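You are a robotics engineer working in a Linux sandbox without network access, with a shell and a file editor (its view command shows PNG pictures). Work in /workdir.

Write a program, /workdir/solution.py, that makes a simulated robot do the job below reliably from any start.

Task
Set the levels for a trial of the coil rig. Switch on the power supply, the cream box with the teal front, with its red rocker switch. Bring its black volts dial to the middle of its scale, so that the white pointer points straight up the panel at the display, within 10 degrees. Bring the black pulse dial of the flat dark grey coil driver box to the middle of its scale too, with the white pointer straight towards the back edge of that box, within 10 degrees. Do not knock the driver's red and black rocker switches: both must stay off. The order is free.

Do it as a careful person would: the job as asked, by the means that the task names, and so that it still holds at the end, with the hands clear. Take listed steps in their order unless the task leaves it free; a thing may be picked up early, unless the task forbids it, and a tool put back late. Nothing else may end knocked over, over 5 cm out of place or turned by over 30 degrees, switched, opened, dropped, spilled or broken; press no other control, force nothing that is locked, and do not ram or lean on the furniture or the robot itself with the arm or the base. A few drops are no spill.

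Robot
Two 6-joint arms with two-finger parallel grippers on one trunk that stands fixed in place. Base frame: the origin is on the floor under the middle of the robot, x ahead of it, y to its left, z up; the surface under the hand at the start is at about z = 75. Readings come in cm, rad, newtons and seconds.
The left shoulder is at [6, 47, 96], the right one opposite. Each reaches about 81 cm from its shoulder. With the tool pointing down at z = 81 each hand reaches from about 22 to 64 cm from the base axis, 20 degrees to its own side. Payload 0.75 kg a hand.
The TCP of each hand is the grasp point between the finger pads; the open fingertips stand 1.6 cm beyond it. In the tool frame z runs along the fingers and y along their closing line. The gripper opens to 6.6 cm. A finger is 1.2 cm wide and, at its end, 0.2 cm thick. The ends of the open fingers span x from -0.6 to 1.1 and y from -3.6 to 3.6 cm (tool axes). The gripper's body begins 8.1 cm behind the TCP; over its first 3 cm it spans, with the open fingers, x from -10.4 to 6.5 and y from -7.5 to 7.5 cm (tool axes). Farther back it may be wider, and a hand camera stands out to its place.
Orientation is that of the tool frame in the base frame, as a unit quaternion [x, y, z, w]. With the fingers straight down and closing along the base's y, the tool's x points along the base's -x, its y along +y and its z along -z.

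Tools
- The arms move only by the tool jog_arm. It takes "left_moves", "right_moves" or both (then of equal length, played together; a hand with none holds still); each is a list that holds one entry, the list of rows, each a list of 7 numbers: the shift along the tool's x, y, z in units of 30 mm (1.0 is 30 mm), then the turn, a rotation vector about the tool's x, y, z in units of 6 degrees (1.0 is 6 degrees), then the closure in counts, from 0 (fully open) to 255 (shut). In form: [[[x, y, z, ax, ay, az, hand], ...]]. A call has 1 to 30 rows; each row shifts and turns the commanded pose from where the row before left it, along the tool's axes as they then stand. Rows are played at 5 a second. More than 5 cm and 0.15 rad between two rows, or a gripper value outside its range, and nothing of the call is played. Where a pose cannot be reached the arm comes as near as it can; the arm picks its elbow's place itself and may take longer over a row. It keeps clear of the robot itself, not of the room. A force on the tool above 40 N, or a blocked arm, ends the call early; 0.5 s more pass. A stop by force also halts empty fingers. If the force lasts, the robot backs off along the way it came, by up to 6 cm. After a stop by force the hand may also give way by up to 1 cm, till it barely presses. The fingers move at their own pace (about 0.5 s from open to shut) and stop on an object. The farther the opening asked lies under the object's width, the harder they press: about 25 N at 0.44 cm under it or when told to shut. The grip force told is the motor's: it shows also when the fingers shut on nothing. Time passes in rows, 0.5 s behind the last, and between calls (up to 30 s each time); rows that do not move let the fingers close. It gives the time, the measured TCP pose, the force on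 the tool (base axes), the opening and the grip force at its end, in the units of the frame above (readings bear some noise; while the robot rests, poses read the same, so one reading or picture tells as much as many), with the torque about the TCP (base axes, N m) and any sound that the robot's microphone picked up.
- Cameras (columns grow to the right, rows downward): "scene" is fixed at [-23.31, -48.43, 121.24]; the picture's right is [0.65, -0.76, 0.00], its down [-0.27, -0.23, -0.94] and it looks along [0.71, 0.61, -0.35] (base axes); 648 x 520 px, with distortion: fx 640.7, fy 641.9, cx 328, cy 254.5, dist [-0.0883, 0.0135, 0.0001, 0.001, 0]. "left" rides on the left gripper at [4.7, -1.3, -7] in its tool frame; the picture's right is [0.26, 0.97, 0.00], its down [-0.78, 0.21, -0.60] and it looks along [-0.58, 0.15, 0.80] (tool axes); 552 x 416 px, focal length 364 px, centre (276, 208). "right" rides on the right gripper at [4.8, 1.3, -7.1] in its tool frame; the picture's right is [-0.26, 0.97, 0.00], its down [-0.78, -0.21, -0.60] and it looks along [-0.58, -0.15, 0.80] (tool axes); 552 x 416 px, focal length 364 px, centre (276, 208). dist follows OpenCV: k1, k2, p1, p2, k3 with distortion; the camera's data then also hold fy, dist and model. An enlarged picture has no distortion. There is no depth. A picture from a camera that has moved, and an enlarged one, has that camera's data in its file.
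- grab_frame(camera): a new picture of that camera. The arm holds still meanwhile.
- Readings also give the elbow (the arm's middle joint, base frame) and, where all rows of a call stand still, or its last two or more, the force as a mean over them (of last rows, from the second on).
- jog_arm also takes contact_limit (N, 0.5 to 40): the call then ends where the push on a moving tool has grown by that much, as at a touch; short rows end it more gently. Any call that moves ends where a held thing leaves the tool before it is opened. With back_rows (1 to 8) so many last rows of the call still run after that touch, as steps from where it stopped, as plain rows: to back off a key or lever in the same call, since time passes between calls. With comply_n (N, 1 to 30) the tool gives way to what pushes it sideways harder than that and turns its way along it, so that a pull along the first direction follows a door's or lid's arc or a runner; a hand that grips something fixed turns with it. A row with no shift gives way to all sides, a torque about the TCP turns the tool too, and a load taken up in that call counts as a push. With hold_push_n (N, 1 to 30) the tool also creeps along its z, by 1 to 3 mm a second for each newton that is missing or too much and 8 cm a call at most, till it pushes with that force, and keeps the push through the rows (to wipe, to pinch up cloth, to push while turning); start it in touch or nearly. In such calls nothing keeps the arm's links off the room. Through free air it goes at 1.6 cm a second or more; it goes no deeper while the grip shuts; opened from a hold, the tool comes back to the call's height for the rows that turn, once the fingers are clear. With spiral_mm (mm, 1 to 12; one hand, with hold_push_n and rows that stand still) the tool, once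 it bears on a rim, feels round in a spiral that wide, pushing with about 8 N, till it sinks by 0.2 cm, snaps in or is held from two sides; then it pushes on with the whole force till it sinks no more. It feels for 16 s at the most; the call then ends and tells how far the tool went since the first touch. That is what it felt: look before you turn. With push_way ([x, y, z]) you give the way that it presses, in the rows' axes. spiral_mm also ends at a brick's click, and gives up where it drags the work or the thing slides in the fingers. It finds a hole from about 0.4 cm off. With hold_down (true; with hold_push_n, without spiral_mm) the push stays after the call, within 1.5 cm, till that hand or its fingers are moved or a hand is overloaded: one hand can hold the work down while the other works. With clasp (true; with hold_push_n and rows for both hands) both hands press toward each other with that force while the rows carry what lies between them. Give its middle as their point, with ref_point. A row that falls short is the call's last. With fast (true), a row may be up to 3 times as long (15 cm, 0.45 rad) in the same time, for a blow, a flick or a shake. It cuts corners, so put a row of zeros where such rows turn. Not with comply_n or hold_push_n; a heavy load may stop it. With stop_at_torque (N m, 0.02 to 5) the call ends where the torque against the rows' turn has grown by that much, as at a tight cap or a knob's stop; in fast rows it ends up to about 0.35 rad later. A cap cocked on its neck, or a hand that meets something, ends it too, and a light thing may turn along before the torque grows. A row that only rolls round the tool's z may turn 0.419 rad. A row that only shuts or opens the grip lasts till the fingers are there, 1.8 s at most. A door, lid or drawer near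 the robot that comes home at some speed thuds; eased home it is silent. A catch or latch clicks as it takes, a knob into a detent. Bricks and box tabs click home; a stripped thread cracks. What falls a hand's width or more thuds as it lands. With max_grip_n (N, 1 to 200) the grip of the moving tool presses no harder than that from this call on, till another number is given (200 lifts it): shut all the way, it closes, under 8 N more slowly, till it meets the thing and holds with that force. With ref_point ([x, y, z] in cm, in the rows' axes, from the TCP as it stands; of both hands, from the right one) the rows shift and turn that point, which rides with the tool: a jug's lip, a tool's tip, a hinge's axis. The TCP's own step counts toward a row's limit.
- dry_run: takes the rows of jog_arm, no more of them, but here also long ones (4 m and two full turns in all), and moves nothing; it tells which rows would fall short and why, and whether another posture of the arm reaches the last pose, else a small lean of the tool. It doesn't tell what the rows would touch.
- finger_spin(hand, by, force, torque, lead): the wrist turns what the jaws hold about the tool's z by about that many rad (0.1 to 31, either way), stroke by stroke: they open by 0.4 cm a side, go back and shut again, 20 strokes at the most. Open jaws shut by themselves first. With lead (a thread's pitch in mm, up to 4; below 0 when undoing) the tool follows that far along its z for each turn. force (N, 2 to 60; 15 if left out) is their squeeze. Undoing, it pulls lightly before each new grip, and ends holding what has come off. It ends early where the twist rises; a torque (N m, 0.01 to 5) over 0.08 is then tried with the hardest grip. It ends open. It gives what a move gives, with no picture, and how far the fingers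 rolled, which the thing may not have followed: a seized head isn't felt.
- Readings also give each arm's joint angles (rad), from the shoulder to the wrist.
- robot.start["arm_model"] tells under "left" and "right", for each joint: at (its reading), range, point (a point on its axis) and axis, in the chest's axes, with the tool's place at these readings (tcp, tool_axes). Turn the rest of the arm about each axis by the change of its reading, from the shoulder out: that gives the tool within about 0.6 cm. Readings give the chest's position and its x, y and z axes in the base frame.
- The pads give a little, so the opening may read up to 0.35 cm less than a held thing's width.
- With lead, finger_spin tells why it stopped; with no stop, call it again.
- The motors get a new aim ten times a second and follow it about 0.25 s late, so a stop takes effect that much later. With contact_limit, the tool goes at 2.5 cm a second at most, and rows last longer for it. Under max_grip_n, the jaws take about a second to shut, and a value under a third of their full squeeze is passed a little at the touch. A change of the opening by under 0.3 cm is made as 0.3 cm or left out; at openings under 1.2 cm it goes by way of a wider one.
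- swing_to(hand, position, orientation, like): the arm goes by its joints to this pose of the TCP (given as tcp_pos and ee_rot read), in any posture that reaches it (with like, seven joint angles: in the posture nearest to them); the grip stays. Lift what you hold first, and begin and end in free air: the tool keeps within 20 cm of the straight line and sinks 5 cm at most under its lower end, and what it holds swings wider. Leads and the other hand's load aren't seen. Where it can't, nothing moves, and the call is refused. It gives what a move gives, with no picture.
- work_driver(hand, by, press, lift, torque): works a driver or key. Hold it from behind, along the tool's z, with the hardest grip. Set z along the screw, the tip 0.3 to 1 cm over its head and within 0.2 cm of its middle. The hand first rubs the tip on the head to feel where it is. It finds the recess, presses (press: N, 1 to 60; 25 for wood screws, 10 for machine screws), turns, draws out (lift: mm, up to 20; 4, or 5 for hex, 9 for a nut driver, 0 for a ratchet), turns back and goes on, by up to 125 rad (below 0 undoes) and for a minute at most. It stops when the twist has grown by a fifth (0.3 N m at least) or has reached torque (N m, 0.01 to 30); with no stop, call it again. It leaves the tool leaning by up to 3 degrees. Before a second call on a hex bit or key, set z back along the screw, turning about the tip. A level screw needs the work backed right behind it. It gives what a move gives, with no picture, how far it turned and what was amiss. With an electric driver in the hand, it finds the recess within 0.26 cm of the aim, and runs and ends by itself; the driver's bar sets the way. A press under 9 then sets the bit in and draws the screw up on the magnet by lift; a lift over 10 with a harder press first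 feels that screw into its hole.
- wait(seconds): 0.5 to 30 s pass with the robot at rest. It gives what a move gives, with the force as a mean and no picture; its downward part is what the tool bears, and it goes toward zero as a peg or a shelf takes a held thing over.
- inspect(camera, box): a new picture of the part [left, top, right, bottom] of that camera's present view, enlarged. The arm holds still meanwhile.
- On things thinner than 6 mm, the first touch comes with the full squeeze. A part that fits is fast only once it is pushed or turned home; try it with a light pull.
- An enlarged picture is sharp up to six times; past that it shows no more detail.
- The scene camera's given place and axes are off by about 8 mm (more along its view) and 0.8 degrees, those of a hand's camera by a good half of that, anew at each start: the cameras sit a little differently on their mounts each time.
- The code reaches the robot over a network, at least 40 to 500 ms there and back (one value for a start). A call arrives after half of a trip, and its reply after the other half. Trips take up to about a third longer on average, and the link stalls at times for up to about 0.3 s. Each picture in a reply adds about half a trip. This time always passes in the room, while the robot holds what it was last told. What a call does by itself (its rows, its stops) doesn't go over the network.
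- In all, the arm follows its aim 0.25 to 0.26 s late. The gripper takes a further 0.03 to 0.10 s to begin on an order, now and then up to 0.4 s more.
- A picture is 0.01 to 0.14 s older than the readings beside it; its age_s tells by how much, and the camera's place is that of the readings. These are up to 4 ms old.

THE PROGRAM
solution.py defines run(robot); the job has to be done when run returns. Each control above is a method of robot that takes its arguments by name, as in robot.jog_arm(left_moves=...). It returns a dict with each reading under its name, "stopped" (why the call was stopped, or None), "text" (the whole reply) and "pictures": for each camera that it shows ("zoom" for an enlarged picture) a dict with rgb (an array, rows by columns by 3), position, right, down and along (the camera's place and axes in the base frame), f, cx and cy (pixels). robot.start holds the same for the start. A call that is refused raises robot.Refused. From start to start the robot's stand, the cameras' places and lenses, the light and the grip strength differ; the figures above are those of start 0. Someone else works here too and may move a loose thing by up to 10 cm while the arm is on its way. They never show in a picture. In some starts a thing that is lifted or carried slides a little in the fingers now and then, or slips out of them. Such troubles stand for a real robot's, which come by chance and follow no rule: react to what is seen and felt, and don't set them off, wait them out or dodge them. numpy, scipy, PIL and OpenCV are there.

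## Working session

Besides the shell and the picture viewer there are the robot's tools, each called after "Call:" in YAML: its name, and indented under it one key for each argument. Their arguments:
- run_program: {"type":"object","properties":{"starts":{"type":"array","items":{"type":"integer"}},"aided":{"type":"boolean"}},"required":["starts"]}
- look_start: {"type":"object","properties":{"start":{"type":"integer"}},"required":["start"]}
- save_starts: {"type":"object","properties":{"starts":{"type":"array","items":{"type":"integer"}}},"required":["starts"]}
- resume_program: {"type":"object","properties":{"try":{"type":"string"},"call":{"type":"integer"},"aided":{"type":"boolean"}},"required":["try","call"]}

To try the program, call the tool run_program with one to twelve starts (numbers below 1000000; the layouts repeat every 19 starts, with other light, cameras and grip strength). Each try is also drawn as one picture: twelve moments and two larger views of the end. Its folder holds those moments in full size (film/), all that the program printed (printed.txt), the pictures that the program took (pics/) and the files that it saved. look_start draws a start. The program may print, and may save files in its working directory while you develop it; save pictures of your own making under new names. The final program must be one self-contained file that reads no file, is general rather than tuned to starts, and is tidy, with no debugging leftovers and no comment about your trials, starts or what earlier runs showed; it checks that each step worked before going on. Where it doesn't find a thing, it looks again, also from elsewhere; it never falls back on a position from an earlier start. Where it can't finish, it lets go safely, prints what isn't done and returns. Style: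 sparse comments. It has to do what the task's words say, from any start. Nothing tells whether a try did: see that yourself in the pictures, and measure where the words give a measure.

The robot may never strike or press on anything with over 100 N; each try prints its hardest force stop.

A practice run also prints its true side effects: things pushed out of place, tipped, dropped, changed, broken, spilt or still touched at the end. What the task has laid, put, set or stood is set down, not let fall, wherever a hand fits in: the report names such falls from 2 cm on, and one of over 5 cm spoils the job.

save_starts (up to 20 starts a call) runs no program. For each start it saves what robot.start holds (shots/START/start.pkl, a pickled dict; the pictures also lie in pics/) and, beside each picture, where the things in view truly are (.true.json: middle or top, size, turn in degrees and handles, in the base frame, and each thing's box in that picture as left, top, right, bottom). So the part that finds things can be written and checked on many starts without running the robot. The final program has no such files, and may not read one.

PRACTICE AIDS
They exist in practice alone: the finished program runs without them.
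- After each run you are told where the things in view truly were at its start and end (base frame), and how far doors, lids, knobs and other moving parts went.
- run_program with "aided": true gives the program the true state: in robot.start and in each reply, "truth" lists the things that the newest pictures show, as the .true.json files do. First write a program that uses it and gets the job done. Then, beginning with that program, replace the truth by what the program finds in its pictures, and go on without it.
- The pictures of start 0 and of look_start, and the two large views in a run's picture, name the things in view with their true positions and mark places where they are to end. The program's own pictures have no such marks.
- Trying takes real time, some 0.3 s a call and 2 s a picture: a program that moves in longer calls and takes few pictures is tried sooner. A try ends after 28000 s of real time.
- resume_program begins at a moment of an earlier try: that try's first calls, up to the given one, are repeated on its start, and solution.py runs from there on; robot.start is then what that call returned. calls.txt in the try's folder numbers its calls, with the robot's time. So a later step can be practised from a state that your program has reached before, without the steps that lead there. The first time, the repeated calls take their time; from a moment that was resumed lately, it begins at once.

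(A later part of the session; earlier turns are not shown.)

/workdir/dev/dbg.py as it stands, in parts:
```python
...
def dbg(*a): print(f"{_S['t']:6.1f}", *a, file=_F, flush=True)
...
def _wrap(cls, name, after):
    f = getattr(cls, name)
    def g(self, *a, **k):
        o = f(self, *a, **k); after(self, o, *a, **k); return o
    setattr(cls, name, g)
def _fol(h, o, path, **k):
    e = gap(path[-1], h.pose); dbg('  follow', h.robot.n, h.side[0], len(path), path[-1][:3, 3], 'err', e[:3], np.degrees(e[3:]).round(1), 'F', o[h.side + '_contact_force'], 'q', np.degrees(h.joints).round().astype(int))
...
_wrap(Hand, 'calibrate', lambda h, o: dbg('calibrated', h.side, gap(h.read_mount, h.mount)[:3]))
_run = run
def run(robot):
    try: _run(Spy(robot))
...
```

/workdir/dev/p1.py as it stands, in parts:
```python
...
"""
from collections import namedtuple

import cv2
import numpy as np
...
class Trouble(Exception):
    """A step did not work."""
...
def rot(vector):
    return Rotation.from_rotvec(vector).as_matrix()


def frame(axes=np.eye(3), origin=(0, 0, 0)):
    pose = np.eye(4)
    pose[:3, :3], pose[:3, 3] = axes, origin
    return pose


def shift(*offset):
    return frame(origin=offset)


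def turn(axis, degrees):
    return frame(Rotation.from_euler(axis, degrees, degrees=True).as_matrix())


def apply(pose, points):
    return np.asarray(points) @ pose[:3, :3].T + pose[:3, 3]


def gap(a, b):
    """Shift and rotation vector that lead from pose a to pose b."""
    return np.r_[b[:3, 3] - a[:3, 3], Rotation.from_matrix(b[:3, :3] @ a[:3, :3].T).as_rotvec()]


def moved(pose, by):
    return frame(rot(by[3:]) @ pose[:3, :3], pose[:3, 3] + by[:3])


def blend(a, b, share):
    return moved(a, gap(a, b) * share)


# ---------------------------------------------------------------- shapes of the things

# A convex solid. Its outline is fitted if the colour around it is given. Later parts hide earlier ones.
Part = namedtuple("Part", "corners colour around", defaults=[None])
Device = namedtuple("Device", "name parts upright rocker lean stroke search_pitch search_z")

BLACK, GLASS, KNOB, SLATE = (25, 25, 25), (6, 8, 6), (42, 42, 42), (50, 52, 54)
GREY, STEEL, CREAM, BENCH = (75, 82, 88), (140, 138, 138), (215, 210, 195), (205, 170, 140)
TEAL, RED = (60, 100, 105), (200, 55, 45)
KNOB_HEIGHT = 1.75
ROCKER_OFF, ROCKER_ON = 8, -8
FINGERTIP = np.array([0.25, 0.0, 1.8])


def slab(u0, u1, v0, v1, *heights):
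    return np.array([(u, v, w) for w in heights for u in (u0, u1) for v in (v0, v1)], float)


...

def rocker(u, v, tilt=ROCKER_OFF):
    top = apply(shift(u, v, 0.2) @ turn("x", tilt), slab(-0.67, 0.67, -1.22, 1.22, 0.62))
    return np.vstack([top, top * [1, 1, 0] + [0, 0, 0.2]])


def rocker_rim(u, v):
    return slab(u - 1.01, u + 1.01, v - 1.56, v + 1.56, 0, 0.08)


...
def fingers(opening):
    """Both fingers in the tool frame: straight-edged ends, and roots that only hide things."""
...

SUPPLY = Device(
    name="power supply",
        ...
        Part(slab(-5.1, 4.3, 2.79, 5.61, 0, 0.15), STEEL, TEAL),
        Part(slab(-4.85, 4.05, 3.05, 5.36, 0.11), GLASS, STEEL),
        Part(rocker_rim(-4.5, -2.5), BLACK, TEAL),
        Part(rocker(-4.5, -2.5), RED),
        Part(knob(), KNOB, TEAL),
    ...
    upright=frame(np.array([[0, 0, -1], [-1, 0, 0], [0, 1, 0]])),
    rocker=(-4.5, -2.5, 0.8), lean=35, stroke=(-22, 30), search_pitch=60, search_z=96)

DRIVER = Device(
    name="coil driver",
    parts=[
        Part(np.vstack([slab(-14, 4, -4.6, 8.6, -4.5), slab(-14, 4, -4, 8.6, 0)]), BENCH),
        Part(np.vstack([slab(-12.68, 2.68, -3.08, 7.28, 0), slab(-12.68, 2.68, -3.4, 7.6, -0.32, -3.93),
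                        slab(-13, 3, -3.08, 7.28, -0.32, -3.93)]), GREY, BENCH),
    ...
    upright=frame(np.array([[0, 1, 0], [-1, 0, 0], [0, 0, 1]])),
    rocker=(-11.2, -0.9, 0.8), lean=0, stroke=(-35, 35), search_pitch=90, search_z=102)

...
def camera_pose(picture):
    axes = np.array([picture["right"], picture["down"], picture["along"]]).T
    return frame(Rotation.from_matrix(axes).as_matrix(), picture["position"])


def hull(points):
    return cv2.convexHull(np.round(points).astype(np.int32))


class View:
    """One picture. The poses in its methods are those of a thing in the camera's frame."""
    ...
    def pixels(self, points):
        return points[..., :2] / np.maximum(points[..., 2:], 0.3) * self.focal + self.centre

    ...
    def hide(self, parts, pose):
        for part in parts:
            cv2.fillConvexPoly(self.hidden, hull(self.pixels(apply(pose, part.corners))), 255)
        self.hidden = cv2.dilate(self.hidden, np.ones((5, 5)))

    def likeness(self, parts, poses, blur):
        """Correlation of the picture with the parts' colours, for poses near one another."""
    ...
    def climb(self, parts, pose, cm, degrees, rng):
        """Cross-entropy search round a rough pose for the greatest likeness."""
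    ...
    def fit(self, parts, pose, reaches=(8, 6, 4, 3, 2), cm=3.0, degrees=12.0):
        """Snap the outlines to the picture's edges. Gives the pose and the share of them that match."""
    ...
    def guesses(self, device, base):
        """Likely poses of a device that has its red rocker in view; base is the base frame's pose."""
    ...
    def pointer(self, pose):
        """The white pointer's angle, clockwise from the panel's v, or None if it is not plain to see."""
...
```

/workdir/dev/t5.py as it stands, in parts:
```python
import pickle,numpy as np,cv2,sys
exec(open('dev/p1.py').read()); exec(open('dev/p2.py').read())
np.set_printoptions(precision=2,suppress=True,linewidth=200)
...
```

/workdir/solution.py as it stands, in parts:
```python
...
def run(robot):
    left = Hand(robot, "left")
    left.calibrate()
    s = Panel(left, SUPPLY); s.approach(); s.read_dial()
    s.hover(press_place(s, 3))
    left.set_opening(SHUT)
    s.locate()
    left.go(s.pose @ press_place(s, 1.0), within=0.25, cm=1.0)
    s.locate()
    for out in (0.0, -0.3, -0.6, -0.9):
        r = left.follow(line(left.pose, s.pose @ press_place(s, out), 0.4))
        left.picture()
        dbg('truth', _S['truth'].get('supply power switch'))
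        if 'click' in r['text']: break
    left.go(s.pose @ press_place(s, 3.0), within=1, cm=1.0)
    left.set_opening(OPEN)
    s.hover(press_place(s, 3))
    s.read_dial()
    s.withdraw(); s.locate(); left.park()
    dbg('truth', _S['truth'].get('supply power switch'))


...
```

View /workdir/dev/o.png

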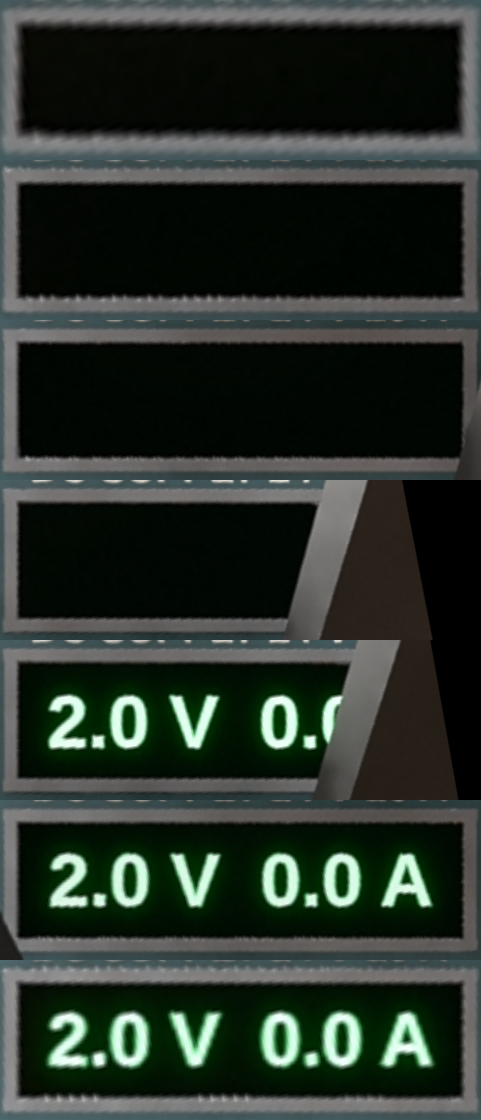

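```bash
cd /workdir; cp dev/p1.py dev/p1_old.py; cp dev/p2.py dev/p2_old.py; python - <<'EOF'
s=open('dev/p1.py').read()
def rep(a,b):
    global s
    assert s.count(a)==1,a
    s=s.replace(a,b)
rep('from collections import namedtuple\n','from collections import namedtuple\nfrom contextlib import suppress\n')
rep('"name parts upright rocker lean stroke search_pitch search_z"','"name parts upright rocker lean stroke lookout"')
rep('TEAL, RED = (60, 100, 105), (200, 55, 45)','TEAL, RED, GLOW = (60, 100, 105), (200, 55, 45), (25, 45, 25)')
rep('ROCKER_OFF, ROCKER_ON = 8, -8\n','')
rep('''def rocker(u, v, tilt=ROCKER_OFF):
    top = apply(shift(u, v, 0.2) @ turn("x", tilt)''','''def rocker(u, v):
    top = apply(shift(u, v, 0.2) @ turn("x", 8)''')
rep('''def blend(a, b, share):
    return moved(a, gap(a, b) * share)
''','''def blend(a, b, share):
    return moved(a, gap(a, b) * share)


def line(a, b, cm=2.5, degrees=6.0):
    way = gap(a, b)
    count = int(max(norm(way[:3]) / cm, np.degrees(norm(way[3:])) / degrees)) + 1
    return [blend(a, b, (k + 1) / count) for k in range(count)]


def pitched(degrees):
    """Tool axes that point ahead and so many degrees down."""
    return turn("y", 90 + degrees)


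def facing(lean):
    """Tool axes, in a panel's frame, that point at it and lean down it by so many degrees."""
    return turn("x", -lean) @ frame(np.array([[0, -1, 0], [-1, 0, 0], [0, 0, -1]]))
''')
rep('''SUPPLY = Device(''','''FIGURES = Part(slab(-4.4, 3.6, 3.5, 4.9, 0.11), GLOW)

SUPPLY = Device(''')
rep('''GLASS, STEEL),
        Part(rocker_rim(-4.5''','''GLASS, STEEL),
        FIGURES,
        Part(rocker_rim(-4.5''')
rep('search_pitch=60, search_z=96)','lookout=shift(32, 8, 96) @ pitched(60))')
rep('search_pitch=90, search_z=102)','lookout=shift(32, -18, 102) @ pitched(90))')
s+='''
    def glows(self, part, pose):
        """Whether bright green figures show on a part."""
        area = cv2.fillConvexPoly(np.zeros_like(self.hidden), hull(self.pixels(apply(pose, part.corners))), 1)
        r, g, b = self.rgb[(area > 0) & (self.hidden == 0)].T
        return len(g) > 200 and np.mean(g - (r + b) / 2) > 12 and np.percentile(g, 90) > 90
'''
open('dev/p1.py','w').write(s)
EOF
cat > dev/p2.py <<'EOF'


# ---------------------------------------------------------------- moving

JOINTS = [0, 1, 3, 4, 5, 6]
# How far each joint's aim has to lead it to overcome its friction.
FRICTION_LEAD = np.radians([0.2, 1.0, 0.5, 0.3, 0.25, 0.2])
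OPEN, ROUND_KNOB, SHUT = 6.6, 4.2, 0.0


class Hand:
    """An arm with its gripper and camera. Its poses are tool poses as the motors read them."""

    def __init__(self, robot, side):
        self.robot, self.side = robot, side
        self.sign = 1 if side == "left" else -1
        self.opening = OPEN
        self.note(robot.start)
        model = robot.start["arm_model"][side]
        chest = frame(np.array(robot.start["chest axes"]).T, robot.start["chest position"])
        self.zero = np.array(model["at"])[JOINTS]
        self.limits = np.array(model["range"])[JOINTS]
        self.pivots = apply(chest, model["point"])[JOINTS]
        self.axes = np.array(model["axis"])[JOINTS] @ chest[:3, :3].T
        self.zero_pose = self.pose
        self.mount = None
        self.read_mount = inv(camera_pose(robot.start["pictures"][side])) @ self.pose
        self.rng = np.random.default_rng(0)

    def note(self, reply):
        side = self.side
        self.pose = frame(Rotation.from_quat(reply[side + "_ee_rot"]).as_matrix(), reply[side + "_tcp_pos"])
        self.joints = np.array(reply[side + "_joint angles"])[JOINTS]
        self.width = reply[side + "_width"]

    def forward(self, joints):
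        chain, axes, pivots = np.eye(4), [], []
        for axis, pivot, angle in zip(self.axes, self.pivots, joints - self.zero):
            axes.append(chain[:3, :3] @ axis)
            pivots.append(apply(chain, pivot))
            chain = chain @ shift(*pivot) @ frame(rot(axis * angle)) @ shift(*-pivot)
        pose = chain @ self.zero_pose
        return pose, np.c_[np.cross(axes, pose[:3, 3] - pivots), axes].T

    def solve(self, path):
        """Joint angles along a path that starts where the arm is."""
        joints, solved = self.joints, []
        for goal in path:
            for _ in range(30):
                pose, jac = self.forward(joints)
                step = np.linalg.lstsq(jac, gap(pose, goal), rcond=None)[0]
                joints = joints + step / max(1, np.abs(step).max() / 0.2)
                if np.abs(step).max() < 1e-4:
                    break
            else:
                raise Trouble(f"it is out of the {self.side} arm's reach")
            if (joints < self.limits[:, 0]).any() or (joints > self.limits[:, 1]).any():
                raise Trouble(f"it is beyond the {self.side} arm's joint range")
            solved.append(joints)
        return solved

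    def reaches(self, goal):
        with suppress(Trouble):
            return bool(self.solve(line(self.pose, goal)))
        return False

    def play(self, aims):
        """Jog through aims of which the first stands for the present command."""
        closure = float(255 * (1 - self.opening / OPEN))
        rows = []
        for a, b in zip(aims, aims[1:]):
            steps = [a] + line(a, b, 4.5, 8.0)
            for c, d in zip(steps, steps[1:]):
                way = gap(np.eye(4), inv(c) @ d)
                rows.append([*(way[:3] / 3).tolist(), *(np.degrees(way[3:]) / 6).tolist(), closure])
        for k in range(0, len(rows), 30):
            try:
                reply = self.robot.jog_arm(**{self.side + "_moves": [rows[k:k + 30]]})
            except self.robot.Refused as refusal:
                raise Trouble(f"a move was refused: {refusal}") from refusal
            self.note(reply)
            if reply["stopped"]:
                raise Trouble(f"the {self.side} arm was stopped: {reply['stopped']}")
        return reply

    def follow(self, path, share=1.0):
        """Go along a path, leading each joint by a share of its friction and easing that off at the end."""
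        aims, mark, lead = [self.forward(self.joints)[0]], self.joints, np.zeros(6)
        for joints in self.solve(path):
            going = np.abs(joints - mark) > np.radians(0.08)
            lead = np.where(going, np.sign(joints - mark) * FRICTION_LEAD * share, lead)
            mark = np.where(going, joints, mark)
            aims.append(self.forward(joints + lead)[0])
        return self.play(aims + [aims[-1], self.forward(joints)[0]])

    def go(self, goal, within=0.6, cm=2.5, blocked=4.0):
        """Go straight to a pose and correct what is missing, unless it is so much that something is in the way."""
        for share in (1.0, 0.7, 0.7, 0.7):
            self.follow(line(self.pose, goal, cm), share)
            miss = norm(gap(self.pose, goal)[:3])
            if not within < miss < blocked:
                break
        if miss > within + 0.3:
            raise Trouble(f"the {self.side} hand does not get to its place")

    def set_opening(self, opening):
        self.opening = opening
        self.play([self.pose] * 3)

    def back_off(self):
        """Let go and draw the fingers back along their length."""
        if self.width < ROUND_KNOB:
            self.set_opening(ROUND_KNOB)
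        if self.pose[2, 3] < 92:
            self.go(self.pose @ shift(0, 0, -8), within=1.5, cm=1.5)
        self.set_opening(OPEN)

    def park(self):
        self.go(shift(33, 28 * self.sign, 101) @ pitched(90), within=1.5)

    def picture(self):
        return self.robot.grab_frame(camera=self.side)["pictures"][self.side]

    def calibrate(self):
        """Find where the camera truly sits from the outline of the open fingers."""
        for attempt in range(4):
            if attempt:
                self.go(shift(30, (32 - 6 * attempt) * self.sign, 97) @ pitched(105), within=1.5)
            view = View(self.picture())
            starts = [shift(*self.rng.normal(0, 0.5, 3)) @ self.read_mount for _ in range(16)]
            fits = [view.fit(fingers(self.width), s, (30, 24, 16, 10, 6, 4, 3, 2), 1.0, 0.5) for s in starts]
            mount, match = max(fits, key=lambda fit: fit[1])
            if match > 0.8:
                self.mount = mount
                return
        raise Trouble(f"the {self.side} camera does not show its fingertips")

    def look(self):
        """A new view, and the base frame's pose in it as the motors have it."""
        picture = self.picture()
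        view = View(picture)
        view.hide(fingers(self.width), self.mount)
        return view, self.mount @ inv(camera_pose(picture) @ self.read_mount)


# ---------------------------------------------------------------- working a panel

GOOD_MATCH = 0.75
DIAL_AIM, DIAL_LIMIT = 4.0, 8.0
# Points of the fingers in the tool frame: where they hold a knob, and the edge that presses a rocker.
PINCH = np.array([0.25, 0.0, 1.0])
FINGER_EDGE = np.array([-0.2, 0.0, 1.8])


class Panel:
    """A device's panel as one hand sees it."""

    def __init__(self, hand, device):
        self.hand, self.device = hand, device
        self.pose = self.view = self.in_view = None

    def locate(self):
        """Take a picture and find the panel in it, first where it was and then anywhere."""
        view, base = self.hand.look()
        parts, rng = self.device.parts, self.hand.rng

        def starts():
            if self.pose is not None:
                yield base @ self.pose
                for cm, degrees in ((0.3, 1.5), (0.6, 3), (1, 4)):
                    yield view.climb(parts, base @ self.pose, cm, degrees, rng)
            for guess in view.guesses(self.device, base):
                yield view.climb(parts, guess, 1, 4, rng)

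        best, best_match = None, GOOD_MATCH
        for start in starts():
            pose, match = view.fit(parts, start)
            up = (inv(base) @ pose @ inv(self.device.upright))[2, 2]
            if match > best_match and up > 0.95 and view.likeness(parts, pose[None], 2.0)[0] > 0.55:
                best, best_match = pose, match
            if best_match > 0.88:
                break
        if best is None:
            return False
        self.pose, self.view, self.in_view = inv(base) @ best, view, best
        return True

    def search(self):
        for ahead, out, up in ((0, 0, 0), (0, -8, 0), (0, 8, 0), (6, 0, 4), (-5, 0, 4), (3, -16, 4), (3, 16, 4)):
            place = shift(ahead, out * self.hand.sign, up) @ self.device.lookout
            if self.hand.reaches(place):
                self.hand.go(place, within=1.5)
                if self.locate():
                    return
        raise Trouble(f"the {self.device.name} was not found")

    def hover(self, place, within=0.6):
        """Bring the tool to a place given in the panel's frame and see the panel from there."""
        for _ in range(4):
            self.hand.go(self.pose @ place, within)
            if not self.locate():
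                break
            off = gap(self.hand.pose, self.pose @ place)
            if norm(off[:3]) < within + 0.4 and norm(off[3:]) < np.radians(3):
                return
        raise Trouble(f"the {self.device.name} was lost from sight")

    def grip_place(self, roll=0.0, back=0.0):
        lean = np.radians(self.device.lean)
        height = 0.45 + 0.5 * np.sin(lean) + (FINGERTIP[2] - PINCH[2]) * np.cos(lean)
        return turn("z", -roll) @ shift(0, 0, height) @ facing(self.device.lean) @ shift(*-PINCH) @ shift(0, 0, -back)

    def press_place(self, out):
        """The fingers' edge stands so far out from the upper half of the red rocker."""
        return shift(*self.device.rocker) @ shift(0, 0.8, out) @ facing(self.device.lean) @ shift(*-FINGER_EDGE)

    def approach(self):
        if self.hand.mount is None:
            self.hand.calibrate()
        if self.pose is None:
            self.search()
            self.hover(self.grip_place(back=10), within=1.0)

    def read_dial(self):
        for back in (4.5, 6, 8):
            self.hover(self.grip_place(back=back))
            angle = self.view.pointer(self.in_view)
            if angle is not None:
                return angle
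        raise Trouble(f"the pointer on the {self.device.name} cannot be read")

    def stroke(self):
        """How far the hand can roll either way about the knob, with some reach to spare."""
        low, high = (next((roll for roll in np.linspace(limit, 0, 5)
                           if self.hand.reaches(self.pose @ self.grip_place(roll, -1.5))), 0)
                     for limit in self.device.stroke)
        if low == high:
            raise Trouble(f"the {self.device.name} is out of reach")
        return low, high

    def twist(self, begin, end):
        """Pinch the knob at one roll of the hand and turn it, clockwise, to another."""
        hand = self.hand
        # The motors' error changes with the posture, so the panel is sighted at both ends of the stroke.
        self.hover(self.grip_place(end, 4.5))
        at_end = self.pose
        self.hover(self.grip_place(begin, 4.5))
        at_begin = self.pose
        if norm(gap(at_begin, at_end)[:3]) > 2.0:
            return
        hand.opening = ROUND_KNOB
        hand.go(at_begin @ self.grip_place(begin, 2.5), within=0.3, cm=1.0, blocked=1.5)
        hand.go(at_begin @ self.grip_place(begin), within=0.22, cm=0.8, blocked=0.9)
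        hand.set_opening(SHUT)
        if not 1.8 < hand.width < 3.1:
            raise Trouble("the fingers missed the knob")
        shares = np.linspace(0, 1, int(abs(end - begin) / 4) + 2)[1:]
        hand.follow([blend(at_begin, at_end, s) @ self.grip_place(begin + (end - begin) * s) for s in shares])
        self.pose = at_end
        hand.set_opening(ROUND_KNOB)
        hand.go(at_end @ self.grip_place(end, 4.5), within=1.0, cm=1.0)
        hand.set_opening(OPEN)

    def centre_dial(self):
        angle = self.read_dial()
        for _ in range(8):
            if abs(angle) < DIAL_AIM:
                return
            low, high = self.stroke()
            need = abs(angle) / (high - low)
            ends = np.array([low, high]) * need / np.ceil(need)
            self.twist(*(ends if angle < 0 else ends[::-1]))
            angle = self.read_dial()
        if abs(angle) > DIAL_LIMIT:
            raise Trouble(f"its pointer is {abs(angle):.0f} degrees off")

    def is_on(self):
        self.hover(self.grip_place(back=4.5))
        return self.view.glows(FIGURES, self.in_view)

    def switch_on(self):
        if self.is_on():
            return
        hand = self.hand
        self.hover(self.press_place(3.0))
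        hand.set_opening(SHUT)
        hand.go(self.pose @ self.press_place(1.0), within=0.25, cm=1.0, blocked=1.2)
        for out in (0.0, -0.3, -0.6):
            if "click" in hand.follow(line(hand.pose, self.pose @ self.press_place(out), 0.4))["text"]:
                break
        hand.go(self.pose @ self.press_place(3.0), within=1.0, cm=1.0)
        hand.set_opening(OPEN)
        if not self.is_on():
            raise Trouble("the display stays dark")

    def attempt(self, step):
        """Do a step, after a failure from a fresh look. Gives what went wrong last, or None once it is done."""
        for _ in range(4):
            try:
                self.approach()
                step()
                return None
            except Trouble as trouble:
                fault, self.pose = trouble, None
                with suppress(Trouble):
                    self.hand.back_off()
        return fault

    def leave(self):
        for _ in range(2):
            try:
                self.hand.back_off()
                self.hand.park()
                return None
            except Trouble as trouble:
                fault = trouble
        return fault


def run(robot):
    driver = Panel(Hand(robot, "right"), DRIVER)
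    supply = Panel(Hand(robot, "left"), SUPPLY)
    steps = [
        ("centring the pulse dial", driver.attempt(driver.centre_dial)),
        ("parking the right hand", driver.leave()),
        ("centring the volts dial", supply.attempt(supply.centre_dial)),
        ("switching on the supply", supply.attempt(supply.switch_on)),
        ("checking the volts dial", supply.attempt(supply.centre_dial)),
        ("parking the left hand", supply.leave()),
    ]
    undone = [f"Not done: {step} ({fault})." for step, fault in steps if fault]
    print("\n".join(undone) or "Both dials are centred and the supply is on.")
EOF
sed -i 's/^def _fol(h, o, path, \*\*k):/def _fol(h, o, path, *a, **k):/' dev/dbg.py
python - <<'EOF'
s=open('/workdir/dev/dbg.py').read()
s=s.replace("_run = run\n","""_ti = Trouble.__init__
def _tinit(self, *a): _ti(self, *a); dbg('  TROUBLE', a)
Trouble.__init__ = _tinit
_wrap(Panel, 'stroke', lambda p, o: dbg(' stroke', o))
_wrap(Panel, 'is_on', lambda p, o: dbg(' is_on', o))
_run = run
""")
open('/workdir/dev/dbg.py','w').write(s)
EOF
cat dev/p1.py dev/p2.py dev/dbg.py > solution.py; python -c "
exec(open('dev/p1.py').read()); print(np.round(pitched(60)-turn('y',-30)@turn('y',180),6))"
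```

```text
[[-0.  0. -0.  0.]
 [ 0.  0.  0.  0.]
 [ 0.  0. -0.  0.]
 [ 0.  0.  0.  0.]]
```

Call:
run_program:
  starts: [20,22,24]

```text
start 20: the program ran to its end; ended at 133 s after 81 calls; force stops 0; side effects: none; picture: runs/006_start20/film.png
truly, at the start (base frame, cm): supply power switch middle [56.1, 10.1, 78.0], turned to 8.0 degrees (shut 8.0, open -8.0); volts dial middle [55.6, 5.6, 80.5], turned to -100.0 degrees (shut -120.0, open 120.0); pulse dial middle [54.4, -24.0, 80.5], turned to -60.0 degrees (shut -120.0, open 120.0); arm switch middle [53.5, -12.8, 80.0], turned to 8.0 degrees (shut 8.0, open -8.0); auto switch middle [53.5, -16.2, 80.0], turned to 8.0 degrees (shut 8.0, open -8.0); marker pen middle [50.2, 75.0, 75.9], turned -86.0 degrees; fire button middle [53.5, -19.7, 79.7], slid to -0.0 (shut 0.0, open 0.2); counter reset button middle [59.5, 83.0, 87.6], slid to -0.0 (shut 0.0, open 0.2); flux tin lid middle [56.5, 70.0, 77.1], turned -90.0 degrees; winder crank middle [59.0, 81.3, 82.8], turned to 0.0 degrees (shut 0.0, open 360.0); flux tin middle [56.5, 70.0, 76.1], turned -90.0 degrees; power lead middle [57.0, -6.2, 78.8]; driver power plug middle [60.3, -12.6, 81.7], turned -90.0 degrees; power lead middle [56.8, -5.1, 78.6]; coil driver middle [56.5, -19.0, 78.1], turned -90.0 degrees; banana plug middle [54.8, 1.3, 77.0], turned -90.0 degrees
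truly, at the end (base frame, cm): supply power switch middle [56.1, 10.2, 78.0], turned to -8.0 degrees (shut 8.0, open -8.0); volts dial middle [55.6, 5.7, 80.5], turned to -0.4 degrees (shut -120.0, open 120.0); pulse dial middle [54.5, -24.1, 80.5], turned to 0.6 degrees (shut -120.0, open 120.0); arm switch middle [53.5, -12.9, 80.0], turned to 8.0 degrees (shut 8.0, open -8.0); auto switch middle [53.5, -16.3, 80.0], turned to 8.0 degrees (shut 8.0, open -8.0); fire button middle [53.6, -19.8, 79.7], slid to -0.0 (shut 0.0, open 0.2); soldering iron cord middle [51.1, 37.5, 75.7]; soldering iron middle [60.4, 25.5, 79.0], turned -90.0 degrees; fuse carrier middle [60.2, -25.0, 81.3], turned -90.0 degrees; heat dial middle [60.5, 35.8, 83.4], turned to -60.0 degrees (shut -120.0, open 120.0); sensor circuit board middle [53.0, 17.5, 75.8], turned -90.0 degrees; coil driver middle [56.6, -19.1, 78.1], turned -90.0 degrees; soldering station heater switch middle [60.3, 41.2, 82.9], turned to 8.0 degrees (shut 8.0, open -8.0); soldering station power switch middle [57.6, 40.8, 78.6], turned to 8.0 degrees (shut 8.0, open -8.0); driver power plug middle [60.3, -12.6, 81.7], turned -90.0 degrees; spare steel ball middle [61.0, 19.0, 75.9], turned -90.0 degrees
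truly, parts that move: supply power switch turns from 8 (shut) to -8 (open) degrees: 8 at the start, -8 to 8 on the way, -8 at the end; volts dial turns from -120 (shut) to 120 (open) degrees: -100 at the start, -100.4 to -0.4 on the way, -0.4 at the end; pulse dial turns from -120 (shut) to 120 (open) degrees: -60 at the start, -60.2 to 0.8 on the way, 0.6 at the end; arm switch turns from 8 (shut) to -8 (open) degrees: 8 at the start, 8 to 8 on the way, 8 at the end; auto switch turns from 8 (shut) to -8 (open) degrees: 8 at the start, 8 to 8 on the way, 8 at the end; fire button slides from 0 (shut) to 2 (open) mm: -0 at the start, -0 to -0 on the way, -0 at the end; counter reset button slides from 0 (shut) to 2 (open) mm: -0 at the start, -0 to -0 on the way, -0 at the end; winder crank turns from 0 (shut) to 360 (open) degrees: 0 at the start, 0 to 0 on the way, 0 at the end
Both dials are centred and the supply is on.

start 22: the program ran to its end; ended at 141 s after 82 calls; force stops 0; side effects: none; picture: runs/006_start22/film.png
truly, at the start (base frame, cm): supply power switch middle [46.1, 10.1, 78.0], turned to 8.0 degrees (shut 8.0, open -8.0); volts dial middle [45.6, 5.6, 80.5], turned to -100.0 degrees (shut -120.0, open 120.0); pulse dial middle [44.4, -24.0, 80.5], turned to -60.0 degrees (shut -120.0, open 120.0); arm switch middle [43.5, -12.8, 80.0], turned to 8.0 degrees (shut 8.0, open -8.0); auto switch middle [43.5, -16.2, 80.0], turned to 8.0 degrees (shut 8.0, open -8.0); fuse carrier middle [50.1, -25.0, 81.3], turned -90.0 degrees; fire button middle [43.5, -19.7, 79.7], slid to -0.0 (shut 0.0, open 0.2); driver power plug middle [50.3, -12.6, 81.7], turned -90.0 degrees; coil driver middle [46.5, -19.0, 78.1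], turned -90.0 degrees; pliers handle middle [54.4, -33.5, 75.5], turned to 0.0 degrees (shut 0.0, open 30.0); power lead middle [47.0, -6.2, 78.8]; usb cable middle [61.8, -33.3, 78.2]; long-nose pliers middle [53.0, -36.7, 75.5], turned -176.0 degrees; power lead middle [46.8, -5.1, 78.6]; two-pin connector middle [59.8, -34.1, 75.2], turned -91.0 degrees; sensor circuit board middle [43.0, 17.5, 75.8], turned -90.0 degrees
truly, at the end (base frame, cm): supply power switch middle [46.1, 10.3, 78.0], turned to -8.0 degrees (shut 8.0, open -8.0); volts dial middle [45.5, 5.9, 80.5], turned to -0.1 degrees (shut -120.0, open 120.0); pulse dial middle [44.5, -24.1, 80.5], turned to 0.5 degrees (shut -120.0, open 120.0); arm switch middle [43.5, -12.9, 80.0], turned to 8.0 degrees (shut 8.0, open -8.0); auto switch middle [43.5, -16.3, 80.0], turned to 8.0 degrees (shut 8.0, open -8.0); fire button middle [43.5, -19.8, 79.7], slid to -0.0 (shut 0.0, open 0.2); fuse carrier middle [50.2, -25.0, 81.3], turned -89.0 degrees; soldering iron middle [50.4, 25.5, 79.0], turned -90.0 degrees; soldering iron cord middle [41.1, 37.5, 75.7]; coil driver middle [46.5, -19.1, 78.1], turned -89.0 degrees; sensor circuit board middle [43.0, 17.5, 75.8], turned -90.0 degrees; driver power plug middle [50.3, -12.6, 81.7], turned -89.0 degrees; soldering iron rest middle [52.5, 25.5, 77.5], turned -90.0 degrees; spare steel ball middle [51.0, 19.0, 75.9], turned -90.0 degrees; brass ball middle [51.0, 16.0, 75.9], turned -90.0 degrees; ball tray middle [52.5, 17.5, 76.0], turned -90.0 degrees
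truly, parts that move: supply power switch turns from 8 (shut) to -8 (open) degrees: 8 at the start, -8 to 8 on the way, -8 at the end; volts dial turns from -120 (shut) to 120 (open) degrees: -100 at the start, -100.3 to -0.1 on the way, -0.1 at the end; pulse dial turns from -120 (shut) to 120 (open) degrees: -60 at the start, -60 to 0.9 on the way, 0.5 at the end; arm switch turns from 8 (shut) to -8 (open) degrees: 8 at the start, 8 to 8 on the way, 8 at the end; auto switch turns from 8 (shut) to -8 (open) degrees: 8 at the start, 8 to 8 on the way, 8 at the end; fire button slides from 0 (shut) to 2 (open) mm: -0 at the start, -0 to -0 on the way, -0 at the end; pliers handle turns from 0 (shut) to 30 (open) degrees: 0 at the start, 0 to 0 on the way, 0 at the end
Both dials are centred and the supply is on.

start 24: the program ran to its end; ended at 132 s after 87 calls; force stops 0; side effects: none; picture: runs/006_start24/film.png
truly, at the start (base frame, cm): supply power switch middle [51.1, 10.1, 78.0], turned to 8.0 degrees (shut 8.0, open -8.0); volts dial middle [50.6, 5.6, 80.5], turned to -100.0 degrees (shut -120.0, open 120.0); pulse dial middle [49.4, -24.0, 80.5], turned to -60.0 degrees (shut -120.0, open 120.0); arm switch middle [48.5, -12.8, 80.0], turned to 8.0 degrees (shut 8.0, open -8.0); auto switch middle [48.5, -16.2, 80.0], turned to 8.0 degrees (shut 8.0, open -8.0); fire button middle [48.5, -19.7, 79.7], slid to -0.0 (shut 0.0, open 0.2); driver power plug middle [55.3, -12.6, 81.7], turned -90.0 degrees; coil driver middle [51.5, -19.0, 78.1], turned -90.0 degrees; fuse carrier middle [55.1, -25.0, 81.3], turned -90.0 degrees; power lead middle [52.0, -6.2, 78.8]; power lead middle [51.8, -5.1, 78.6]; banana plug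 middle [49.8, 1.3, 77.0], turned -90.0 degrees; banana plug middle [49.8, 3.2, 77.0], turned -90.0 degrees; sensor circuit board middle [48.0, 17.5, 75.8], turned -90.0 degrees; soldering iron middle [55.4, 25.5, 79.0], turned -90.0 degrees; bench power supply middle [57.9, 6.0, 81.2], turned -90.0 degrees
truly, at the end (base frame, cm): supply power switch middle [51.1, 10.1, 78.0], turned to -8.0 degrees (shut 8.0, open -8.0); volts dial middle [50.6, 5.6, 80.5], turned to 0.1 degrees (shut -120.0, open 120.0); pulse dial middle [49.4, -24.0, 80.5], turned to -0.2 degrees (shut -120.0, open 120.0); arm switch middle [48.5, -12.8, 80.0], turned to 8.0 degrees (shut 8.0, open -8.0); auto switch middle [48.5, -16.2, 80.0], turned to 8.0 degrees (shut 8.0, open -8.0); fire button middle [48.5, -19.7, 79.7], slid to -0.0 (shut 0.0, open 0.2); soldering iron middle [55.4, 25.5, 79.0], turned -90.0 degrees; fuse carrier middle [55.1, -25.0, 81.3], turned -90.0 degrees; soldering iron cord middle [46.1, 37.5, 75.7]; sensor circuit board middle [48.0, 17.5, 75.8], turned -90.0 degrees; coil driver middle [51.5, -19.0, 78.1], turned -90.0 degrees; driver power plug middle [55.3, -12.6, 81.7], turned -90.0 degrees; soldering iron rest middle [57.5, 25.5, 77.5], turned -90.0 degrees; spare steel ball middle [56.0, 19.0, 75.9], turned -90.0 degrees; brass ball middle [56.0, 16.0, 75.9], turned -90.0 degrees; ball tray middle [57.5, 17.5, 76.0], turned -90.0 degrees
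truly, parts that move: supply power switch turns from 8 (shut) to -8 (open) degrees: 8 at the start, -8 to 8 on the way, -8 at the end; volts dial turns from -120 (shut) to 120 (open) degrees: -100 at the start, -100.9 to 0.1 on the way, 0.1 at the end; pulse dial turns from -120 (shut) to 120 (open) degrees: -60 at the start, -60.7 to -0.2 on the way, -0.2 at the end; arm switch turns from 8 (shut) to -8 (open) degrees: 8 at the start, 8 to 8 on the way, 8 at the end; auto switch turns from 8 (shut) to -8 (open) degrees: 8 at the start, 8 to 8 on the way, 8 at the end; fire button slides from 0 (shut) to 2 (open) mm: -0 at the start, -0 to -0 on the way, -0 at the end; pliers handle turns from 0 (shut) to 30 (open) degrees: 0 at the start, 0 to 0 on the way, 0 at the end
Both dials are centred and the supply is on.
```

```bash
cd /workdir; for s in 20 22 24; do echo == $s; grep -E "TROUBLE|FAILED|stroke|is_on|opening|calibrated" runs/006_start$s/dbg.txt | cut -c1-130 | grep -v "6.6 ->\|4.2 ->"; done; sed -n '/calibrated left/,$p' runs/006_start22/dbg.txt | cut -c1-170
```

```text
== 20
   0.0 calibrated right [-0.27 -0.06 -0.57]
  12.9  stroke (np.float64(-35.0), np.float64(35.0))
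  25.1   opening 17 0.0 -> 2.72 [ 54.58 -24.02  81.45] F [-5.7, -1.8, 0.2]
  42.6 calibrated left [-0.23 -0.05  0.5 ]
  55.9  stroke (np.float64(-22.0), np.float64(30.0))
  68.1   opening 40 0.0 -> 2.62 [55.48  6.32 81.43] F [-2.2, 1.5, -0.4]
  79.3  stroke (np.float64(-22.0), np.float64(30.0))
  97.1   opening 58 0.0 -> 2.64 [55.41  6.26 81.28] F [1.8, -1.5, -1.2]
 110.2  is_on False
 114.1   opening 69 0.0 -> 0.0 [52.1  10.66 80.25] F [-3.5, 5.1, 0.8]
 123.7  is_on True
== 22
   0.0 calibrated right [0.03 0.16 0.26]
  12.3  stroke (np.float64(-35.0), np.float64(35.0))
  31.0   opening 14 0.0 -> 2.62 [ 44.83 -23.6   81.62] F [4.1, 3.2, 0.5]
  48.3 calibrated left [-0.18 -0.36 -0.27]
  57.4  stroke (np.float64(-22.0), np.float64(30.0))
  71.8   opening 39 0.0 -> 2.58 [43.99  6.64 80.34] F [-0.5, 1.6, -0.3]
  82.5  stroke (np.float64(-22.0), np.float64(30.0))
 100.9   opening 57 0.0 -> 2.51 [43.85  6.69 80.12] F [1.6, -4.1, -1.3]
 114.1  is_on False
 120.2   opening 69 0.0 -> 0.0 [40.2  10.55 78.67] F [-2.1, 5.8, 3.1]
 131.4  is_on True
== 24
   0.0 calibrated right [-0.2  -0.31 -0.09]
  11.1  stroke (np.float64(-35.0), np.float64(35.0))
  27.6   opening 17 0.0 -> 2.58 [ 49.82 -23.45  81.77] F [-1.1, -0.1, 0.0]
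  44.4 calibrated left [ 0.52  0.56 -0.63]
  53.4  stroke (np.float64(-22.0), np.float64(30.0))
  64.5   opening 40 0.0 -> 2.65 [50.72  6.98 81.47] F [1.1, 1.1, 0.0]
  75.8  stroke (np.float64(-22.0), np.float64(30.0))
  95.7   opening 62 0.0 -> 2.69 [50.62  6.89 81.28] F [4.0, -6.5, -1.9]
 107.6  is_on False
 113.1   opening 74 0.0 -> 0.0 [46.77 10.97 79.66] F [1.2, -1.6, 1.1]
 123.4  is_on True
  48.3 calibrated left [-0.18 -0.36 -0.27]
  51.4   follow 25 l 6 [32.  8. 96.] err [-0.04  0.06 -0.29] [0.6 0.1 0.3] F [-3.3, 7.0, -3.8] q [ 68  16  94 -32  63  81]
  51.4  locate 26 [45.7   5.18 79.74] [-4.3  1.3  4.3] q 0.99 like 0.85 ptr -101.0 true None None
  54.8   follow 27 l 5 [35.6   4.91 86.5 ] err [ 0.06 -0.08  0.06] [-0.1 -0.1 -0.2] F [0.3, 1.6, 0.0] q [ 72  34  96 -69  56 123]
  54.8  locate 28 [45.64  6.08 79.06] [-4.6  2.3  3.6] q 1.00 like 0.88 ptr -99.9 true None None
  57.4   follow 29 l 3 [40.03  6.   82.65] err [0.13 0.25 0.07] [0.4 0.1 0.5] F [-0.1, 0.9, -0.8] q [ 66  39  96 -73  50 125]
  57.4  locate 30 [45.92  6.24 79.41] [-4.8  2.2  3.9] q 1.00 like 0.88 ptr -100.0 true None None
  57.4  stroke (np.float64(-22.0), np.float64(30.0))
  60.8   follow 31 l 5 [40.4   4.49 82.71] err [-0.13 -0.07 -0.01] [-0.1  0.1 -0. ] F [-5.9, 14.5, 2.3] q [ 69  50  74 -61  71  89]
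  60.8  locate 32 [45.95  6.03 79.21] [-4.9  1.   3.2] q 1.00 like 0.84 ptr -100.1 true None None
  64.3   follow 33 l 9 [40.19  7.18 82.35] err [-0.05  0.02 -0.56] [ 0.6 -0.2 -0.1] F [1.6, -5.0, -6.8] q [  64   36  108 -102   41  168]
  64.3  locate 34 [46.07  6.71 79.32] [-4.1  3.4  4.2] q 1.00 like 0.89 ptr -100.1 true None None
  66.5   follow 35 l 1 [40.42  7.74 82.71] err [ 0.18 -0.03  0.2 ] [-0.6 -0.2  0.1] F [4.1, -6.8, -2.4] q [ 62  33 108 -97  39 164]
  66.5  locate 36 [46.    6.51 79.45] [-4.3  3.3  4.2] q 0.99 like 0.90 ptr -99.7 true None None
  68.6   follow 37 l 2 [41.96  7.18 81.7 ] err [-0.23  0.02  0.16] [ 0.1 -0.1 -0.2] F [-1.1, 2.7, 0.0] q [ 61  36 106 -98  38 163]
  70.5   follow 38 l 4 [43.96  6.7  80.28] err [ 0.06  0.15 -0.07] [-0.2  0.2  0.4] F [-2.6, 5.2, 0.7] q [ 59  40 101 -99  37 163]
  71.8   opening 39 0.0 -> 2.58 [43.99  6.64 80.34] F [-0.5, 1.6, -0.3]
  75.5    TEXT 40 ['heard: click']
  75.5   follow 40 l 13 [43.92  5.6  79.97] err [0.01 0.18 0.12] [0.1 0.4 0.2] F [-5.7, 13.6, 3.2] q [ 65  54  73 -65  67  90]
  77.0   opening 41 4.2 -> 4.14 [43.98  5.77 80.16] F [-6.7, 16.2, 3.6]
  79.0   follow 42 l 5 [40.34  4.35 82.4 ] err [-0.09  0.16 -0.86] [ 0.8 -0.2  0.2] F [4.7, -11.6, -4.7] q [ 69  52  74 -63  71  91]
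  80.3   opening 43 6.6 -> 6.61 [40.22  4.51 81.53] F [0.8, -1.5, -4.9]
  82.5   follow 44 l 5 [40.26  6.   82.68] err [ 0.05 -0.08  0.14] [-0.5 -0.3 -0. ] F [2.8, -5.5, -5.6] q [ 66  39  96 -76  49 128]
  82.5  locate 45 [45.85  6.3  79.34] [-4.7  2.4  3.6] q 1.00 like 0.87 ptr -49.2 true None None
  82.5  stroke (np.float64(-22.0), np.float64(30.0))
  85.2   follow 46 l 5 [40.33  4.61 82.66] err [-0.02 -0.12  0.58] [-0.3 -0.2 -0.2] F [-2.4, 7.5, 0.6] q [ 69  49  75 -62  70  90]
  85.2  locate 47 [45.92  5.99 79.22] [-4.9  1.1  2.9] q 1.00 like 0.85 ptr -49.0 true None None
  88.6   follow 48 l 9 [40.16  7.16 82.37] err [-0.    0.13 -0.35] [0.2 0.1 0.3] F [1.2, 1.2, -3.5] q [  63   35  109 -101   41  167]
  88.6  locate 49 [46.01  6.72 79.33] [-4.1  3.4  3.9] q 1.00 like 0.89 ptr -49.5 true None None
  91.2   follow 50 l 2 [41.97  7.38 81.58] err [ 0.08 -0.17  0.51] [-0.6 -0.3 -0.2] F [1.5, -2.8, 0.4] q [ 61  36 106 -98  38 163]
  92.5   follow 51 l 1 [41.97  7.38 81.58] err [-0.    0.04  0.37] [ 0.1 -0.1 -0. ] F [-2.0, 3.7, 3.0] q [ 61  36 106 -98  38 162]
  93.8   follow 52 l 1 [41.97  7.38 81.58] err [-0.    0.02  0.03] [-0.1 -0.1  0.1] F [1.0, -0.5, 0.7] q [ 61  36 106 -98  38 163]
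  95.8   follow 53 l 4 [43.97  6.91 80.16] err [-0.15  0.2  -0.4 ] [0.7 0.2 0.3] F [-1.8, 4.9, 0.8] q [ 59  41 102 -99  37 162]
  97.0   follow 54 l 1 [43.97  6.91 80.16] err [-0.13  0.15 -0.34] [0.6 0.3 0.2] F [-2.7, 2.9, -1.0] q [ 59  41 102 -99  37 162]
  98.3   follow 55 l 1 [43.97  6.91 80.16] err [-0.08 -0.06 -0.26] [ 0.   0.1 -0.2] F [-0.5, -2.1, -5.5] q [  59   40  102 -100   36  163]
  99.6   follow 56 l 1 [43.97  6.91 80.16] err [-0.02  0.06 -0.23] [ 0.3 -0.   0.1] F [1.4, -2.9, -5.7] q [  59   40  102 -100   37  163]
 100.9   opening 57 0.0 -> 2.51 [43.85  6.69 80.12] F [1.6, -4.1, -1.3]
 104.6    TEXT 58 ['heard: click']
 104.6   follow 58 l 13 [43.89  5.58 79.98] err [-0.11  0.53 -0.12] [0.5 0.8 1.1] F [-7.7, 12.0, 0.3] q [ 65  54  73 -65  67  91]
 106.1   opening 59 4.2 -> 4.14 [43.99  5.89 80.08] F [0.8, -2.7, -2.1]
 108.2   follow 60 l 5 [40.31  4.36 82.42] err [ 0.03  0.01 -0.16] [ 0.1 -0.4  0.1] F [6.1, -15.4, -6.4] q [ 69  51  74 -63  70  92]
 109.5   opening 61 6.6 -> 6.57 [40.35  4.36 82.27] F [4.9, -13.2, -5.2]
 111.6   follow 62 l 5 [40.23  5.99 82.69] err [0.08 0.03 0.03] [-0.  -0.   0.1] F [1.6, -1.7, -5.5] q [ 66  39  96 -76  49 128]
 111.6  locate 63 [45.8   6.5  79.36] [-4.8  2.3  2.6] q 1.00 like 0.87 ptr -0.5 true None None
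 114.1   follow 64 l 1 [40.18  6.52 82.95] err [-0.14  0.07  0.02] [ 0.1 -0.2  0.1] F [-1.5, 5.5, -4.4] q [ 66  37  98 -75  48 127]
 114.1  locate 65 [45.8   6.51 79.4 ] [-4.7  2.3  2.7] q 1.00 like 0.88 ptr 0.5 true None None
 114.1  is_on False
 116.3   follow 66 l 3 [40.18 10.67 78.43] err [ 0.15 -0.24  0.62] [-0.6 -0.3 -0.1] F [0.0, -1.6, -2.2] q [ 63  39 106 -87  45 141]
 117.6   follow 67 l 1 [40.18 10.67 78.43] err [ 0.02 -0.09  0.23] [-0.5 -0.   0.3] F [0.1, 2.8, 2.4] q [ 63  39 106 -87  45 141]
 117.6  locate 68 [46.28  7.16 79.68] [-4.5  2.5  3.3] q 1.00 like 0.86 ptr -0.3 true None None
 120.2   opening 69 0.0 -> 0.0 [40.2  10.55 78.67] F [-2.1, 5.8, 3.1]
 121.8   follow 70 l 3 [42.6  11.39 78.66] err [-0.21  0.11 -0.39] [ 0.8  0.3 -0.2] F [-2.9, 4.9, 0.3] q [ 60  40 105 -87  43 138]
 123.2   follow 71 l 1 [42.6  11.39 78.66] err [-0.01 -0.05 -0.18] [ 0.1 -0.   0.1] F [2.9, -5.0, -5.7] q [ 60  40 105 -88  43 139]
 124.8   follow 72 l 3 [43.6  11.44 78.61] err [-0.04 -0.03  0.21] [-0.1 -0.2  0.3] F [-0.4, -2.4, -2.8] q [ 59  40 103 -88  43 138]
 126.3    TEXT 73 ['heard: click']
 126.3   follow 73 l 2 [43.9  11.46 78.6 ] err [-0.12 -0.12  0.08] [-0.1 -0.  -0.1] F [-2.0, -0.8, 0.8] q [ 58  40 103 -88  42 137]
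 128.2   follow 74 l 4 [40.6  11.28 78.75] err [ 0.13  0.31 -0.21] [0.2 0.1 0.4] F [1.1, 0.2, -1.8] q [ 62  39 107 -87  45 141]
 129.7   opening 75 6.6 -> 6.57 [40.74 11.64 78.57] F [0.1, -2.6, -2.9]
 131.4   follow 76 l 3 [40.68  7.11 83.29] err [-0.15  0.04 -0.17] [ 0.3 -0.   0.1] F [-3.2, 8.8, -2.6] q [ 65  37  98 -75  48 125]
 131.4  locate 77 [45.85  6.45 79.5 ] [-4.8  2.2  2.7] q 1.00 like 0.83 ptr 0.1 true None None
 131.4  is_on True
 133.9   follow 78 l 1 [40.23  6.48 83.07] err [ 0.11 -0.15  0.55] [-0.5 -0.6 -0.1] F [0.1, -1.2, 0.3] q [ 66  37  97 -76  48 127]
 133.9  locate 79 [45.78  6.38 79.4 ] [-4.7  2.3  2.6] q 1.00 like 0.83 ptr -0.2 true None None
 136.9   follow 80 l 6 [33.91  6.48 88.38] err [-0.1   0.12 -0.38] [ 0.4 -0.1  0.1] F [1.0, -3.3, -4.6] q [ 74  28 103 -69  55 125]
 137.9   opening 81 6.6 -> 6.57 [33.82  6.59 88.02] F [0.4, -3.9, -2.8]
 141.3   follow 82 l 11 [ 33.  28. 101.] err [-0.07  0.19  0.06] [-1.   0.3 -0.2] F [-5.6, 5.2, -6.1] q [ 34  -5 105   1  79  34]
```

View /workdir/runs/006_start22/film.png

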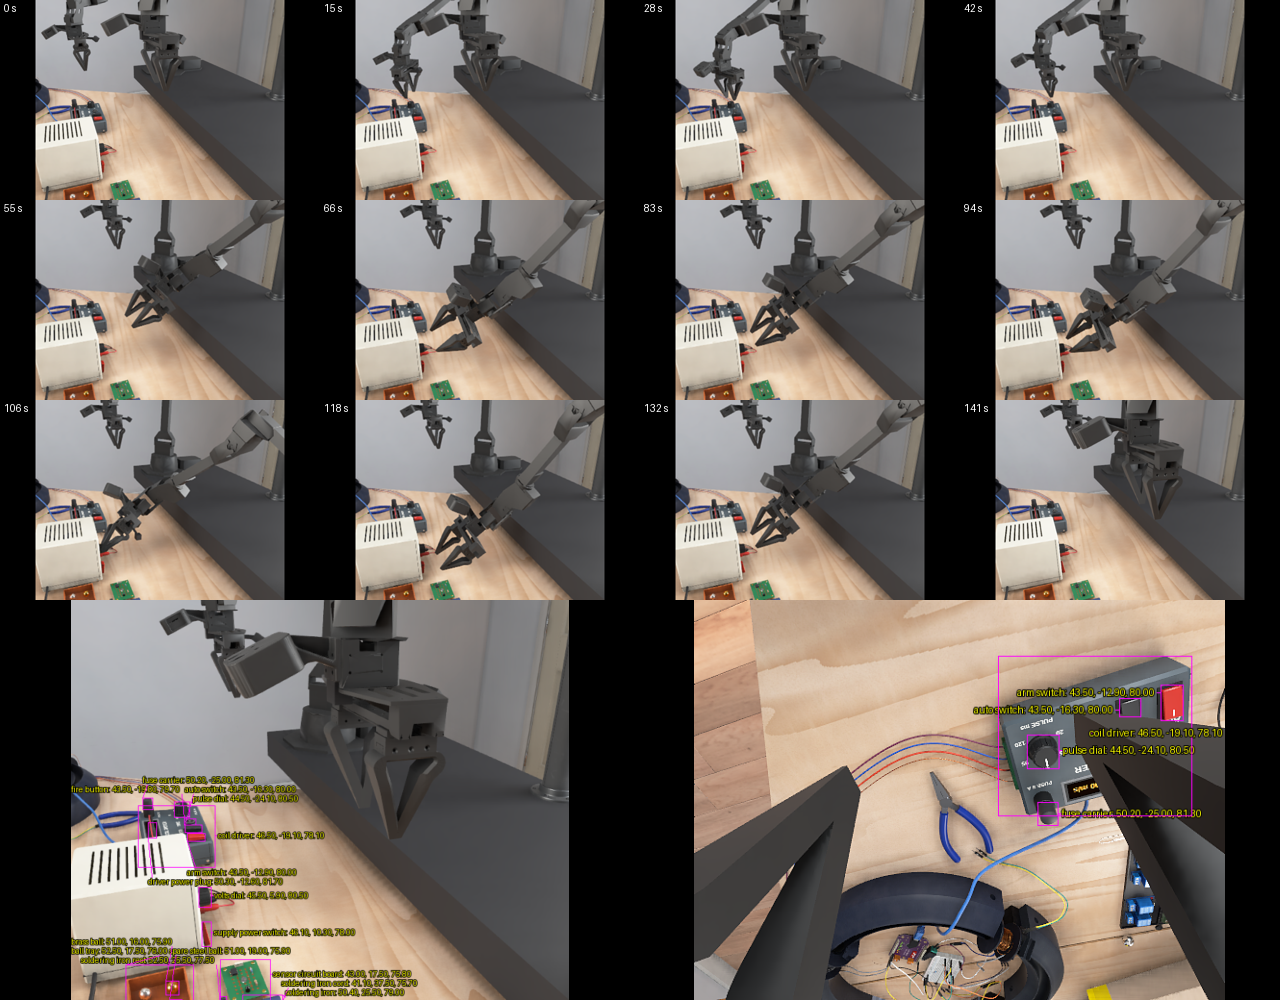

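```bash
cd /workdir; python - <<'EOF'
s=open('dev/p2.py').read()
def rep(a,b):
    global s
    assert s.count(a)==1,a
    s=s.replace(a,b)
rep('for share in (1.0, 0.7, 0.7, 0.7):','for share in (1.0, 0.75, 0.95, 1.15):')
rep('for out in (0.0, -0.3, -0.6):','for out in (0.0, -0.3, -0.6, -0.9):')
rep('self.hover(self.grip_place(back=10), within=1.0)','self.hover(self.grip_place(back=12), within=1.0)')
rep('''        low, high = (next((roll for roll in np.linspace(limit, 0, 5)
                           if self.hand.reaches(self.pose @ self.grip_place(roll, -1.5))), 0)
                     for limit in self.device.stroke)
''','''        def in_reach(roll):
            return all(self.hand.reaches(self.pose @ self.grip_place(1.1 * roll, back)) for back in (-1.5, 6))

        low, high = (next(filter(in_reach, np.linspace(limit, 0, 7)), 0) for limit in self.device.stroke)
''')
open('dev/p2.py','w').write(s)
EOF
cat dev/p1.py dev/p2.py dev/dbg.py > solution.py
```

```text
(no output)
```

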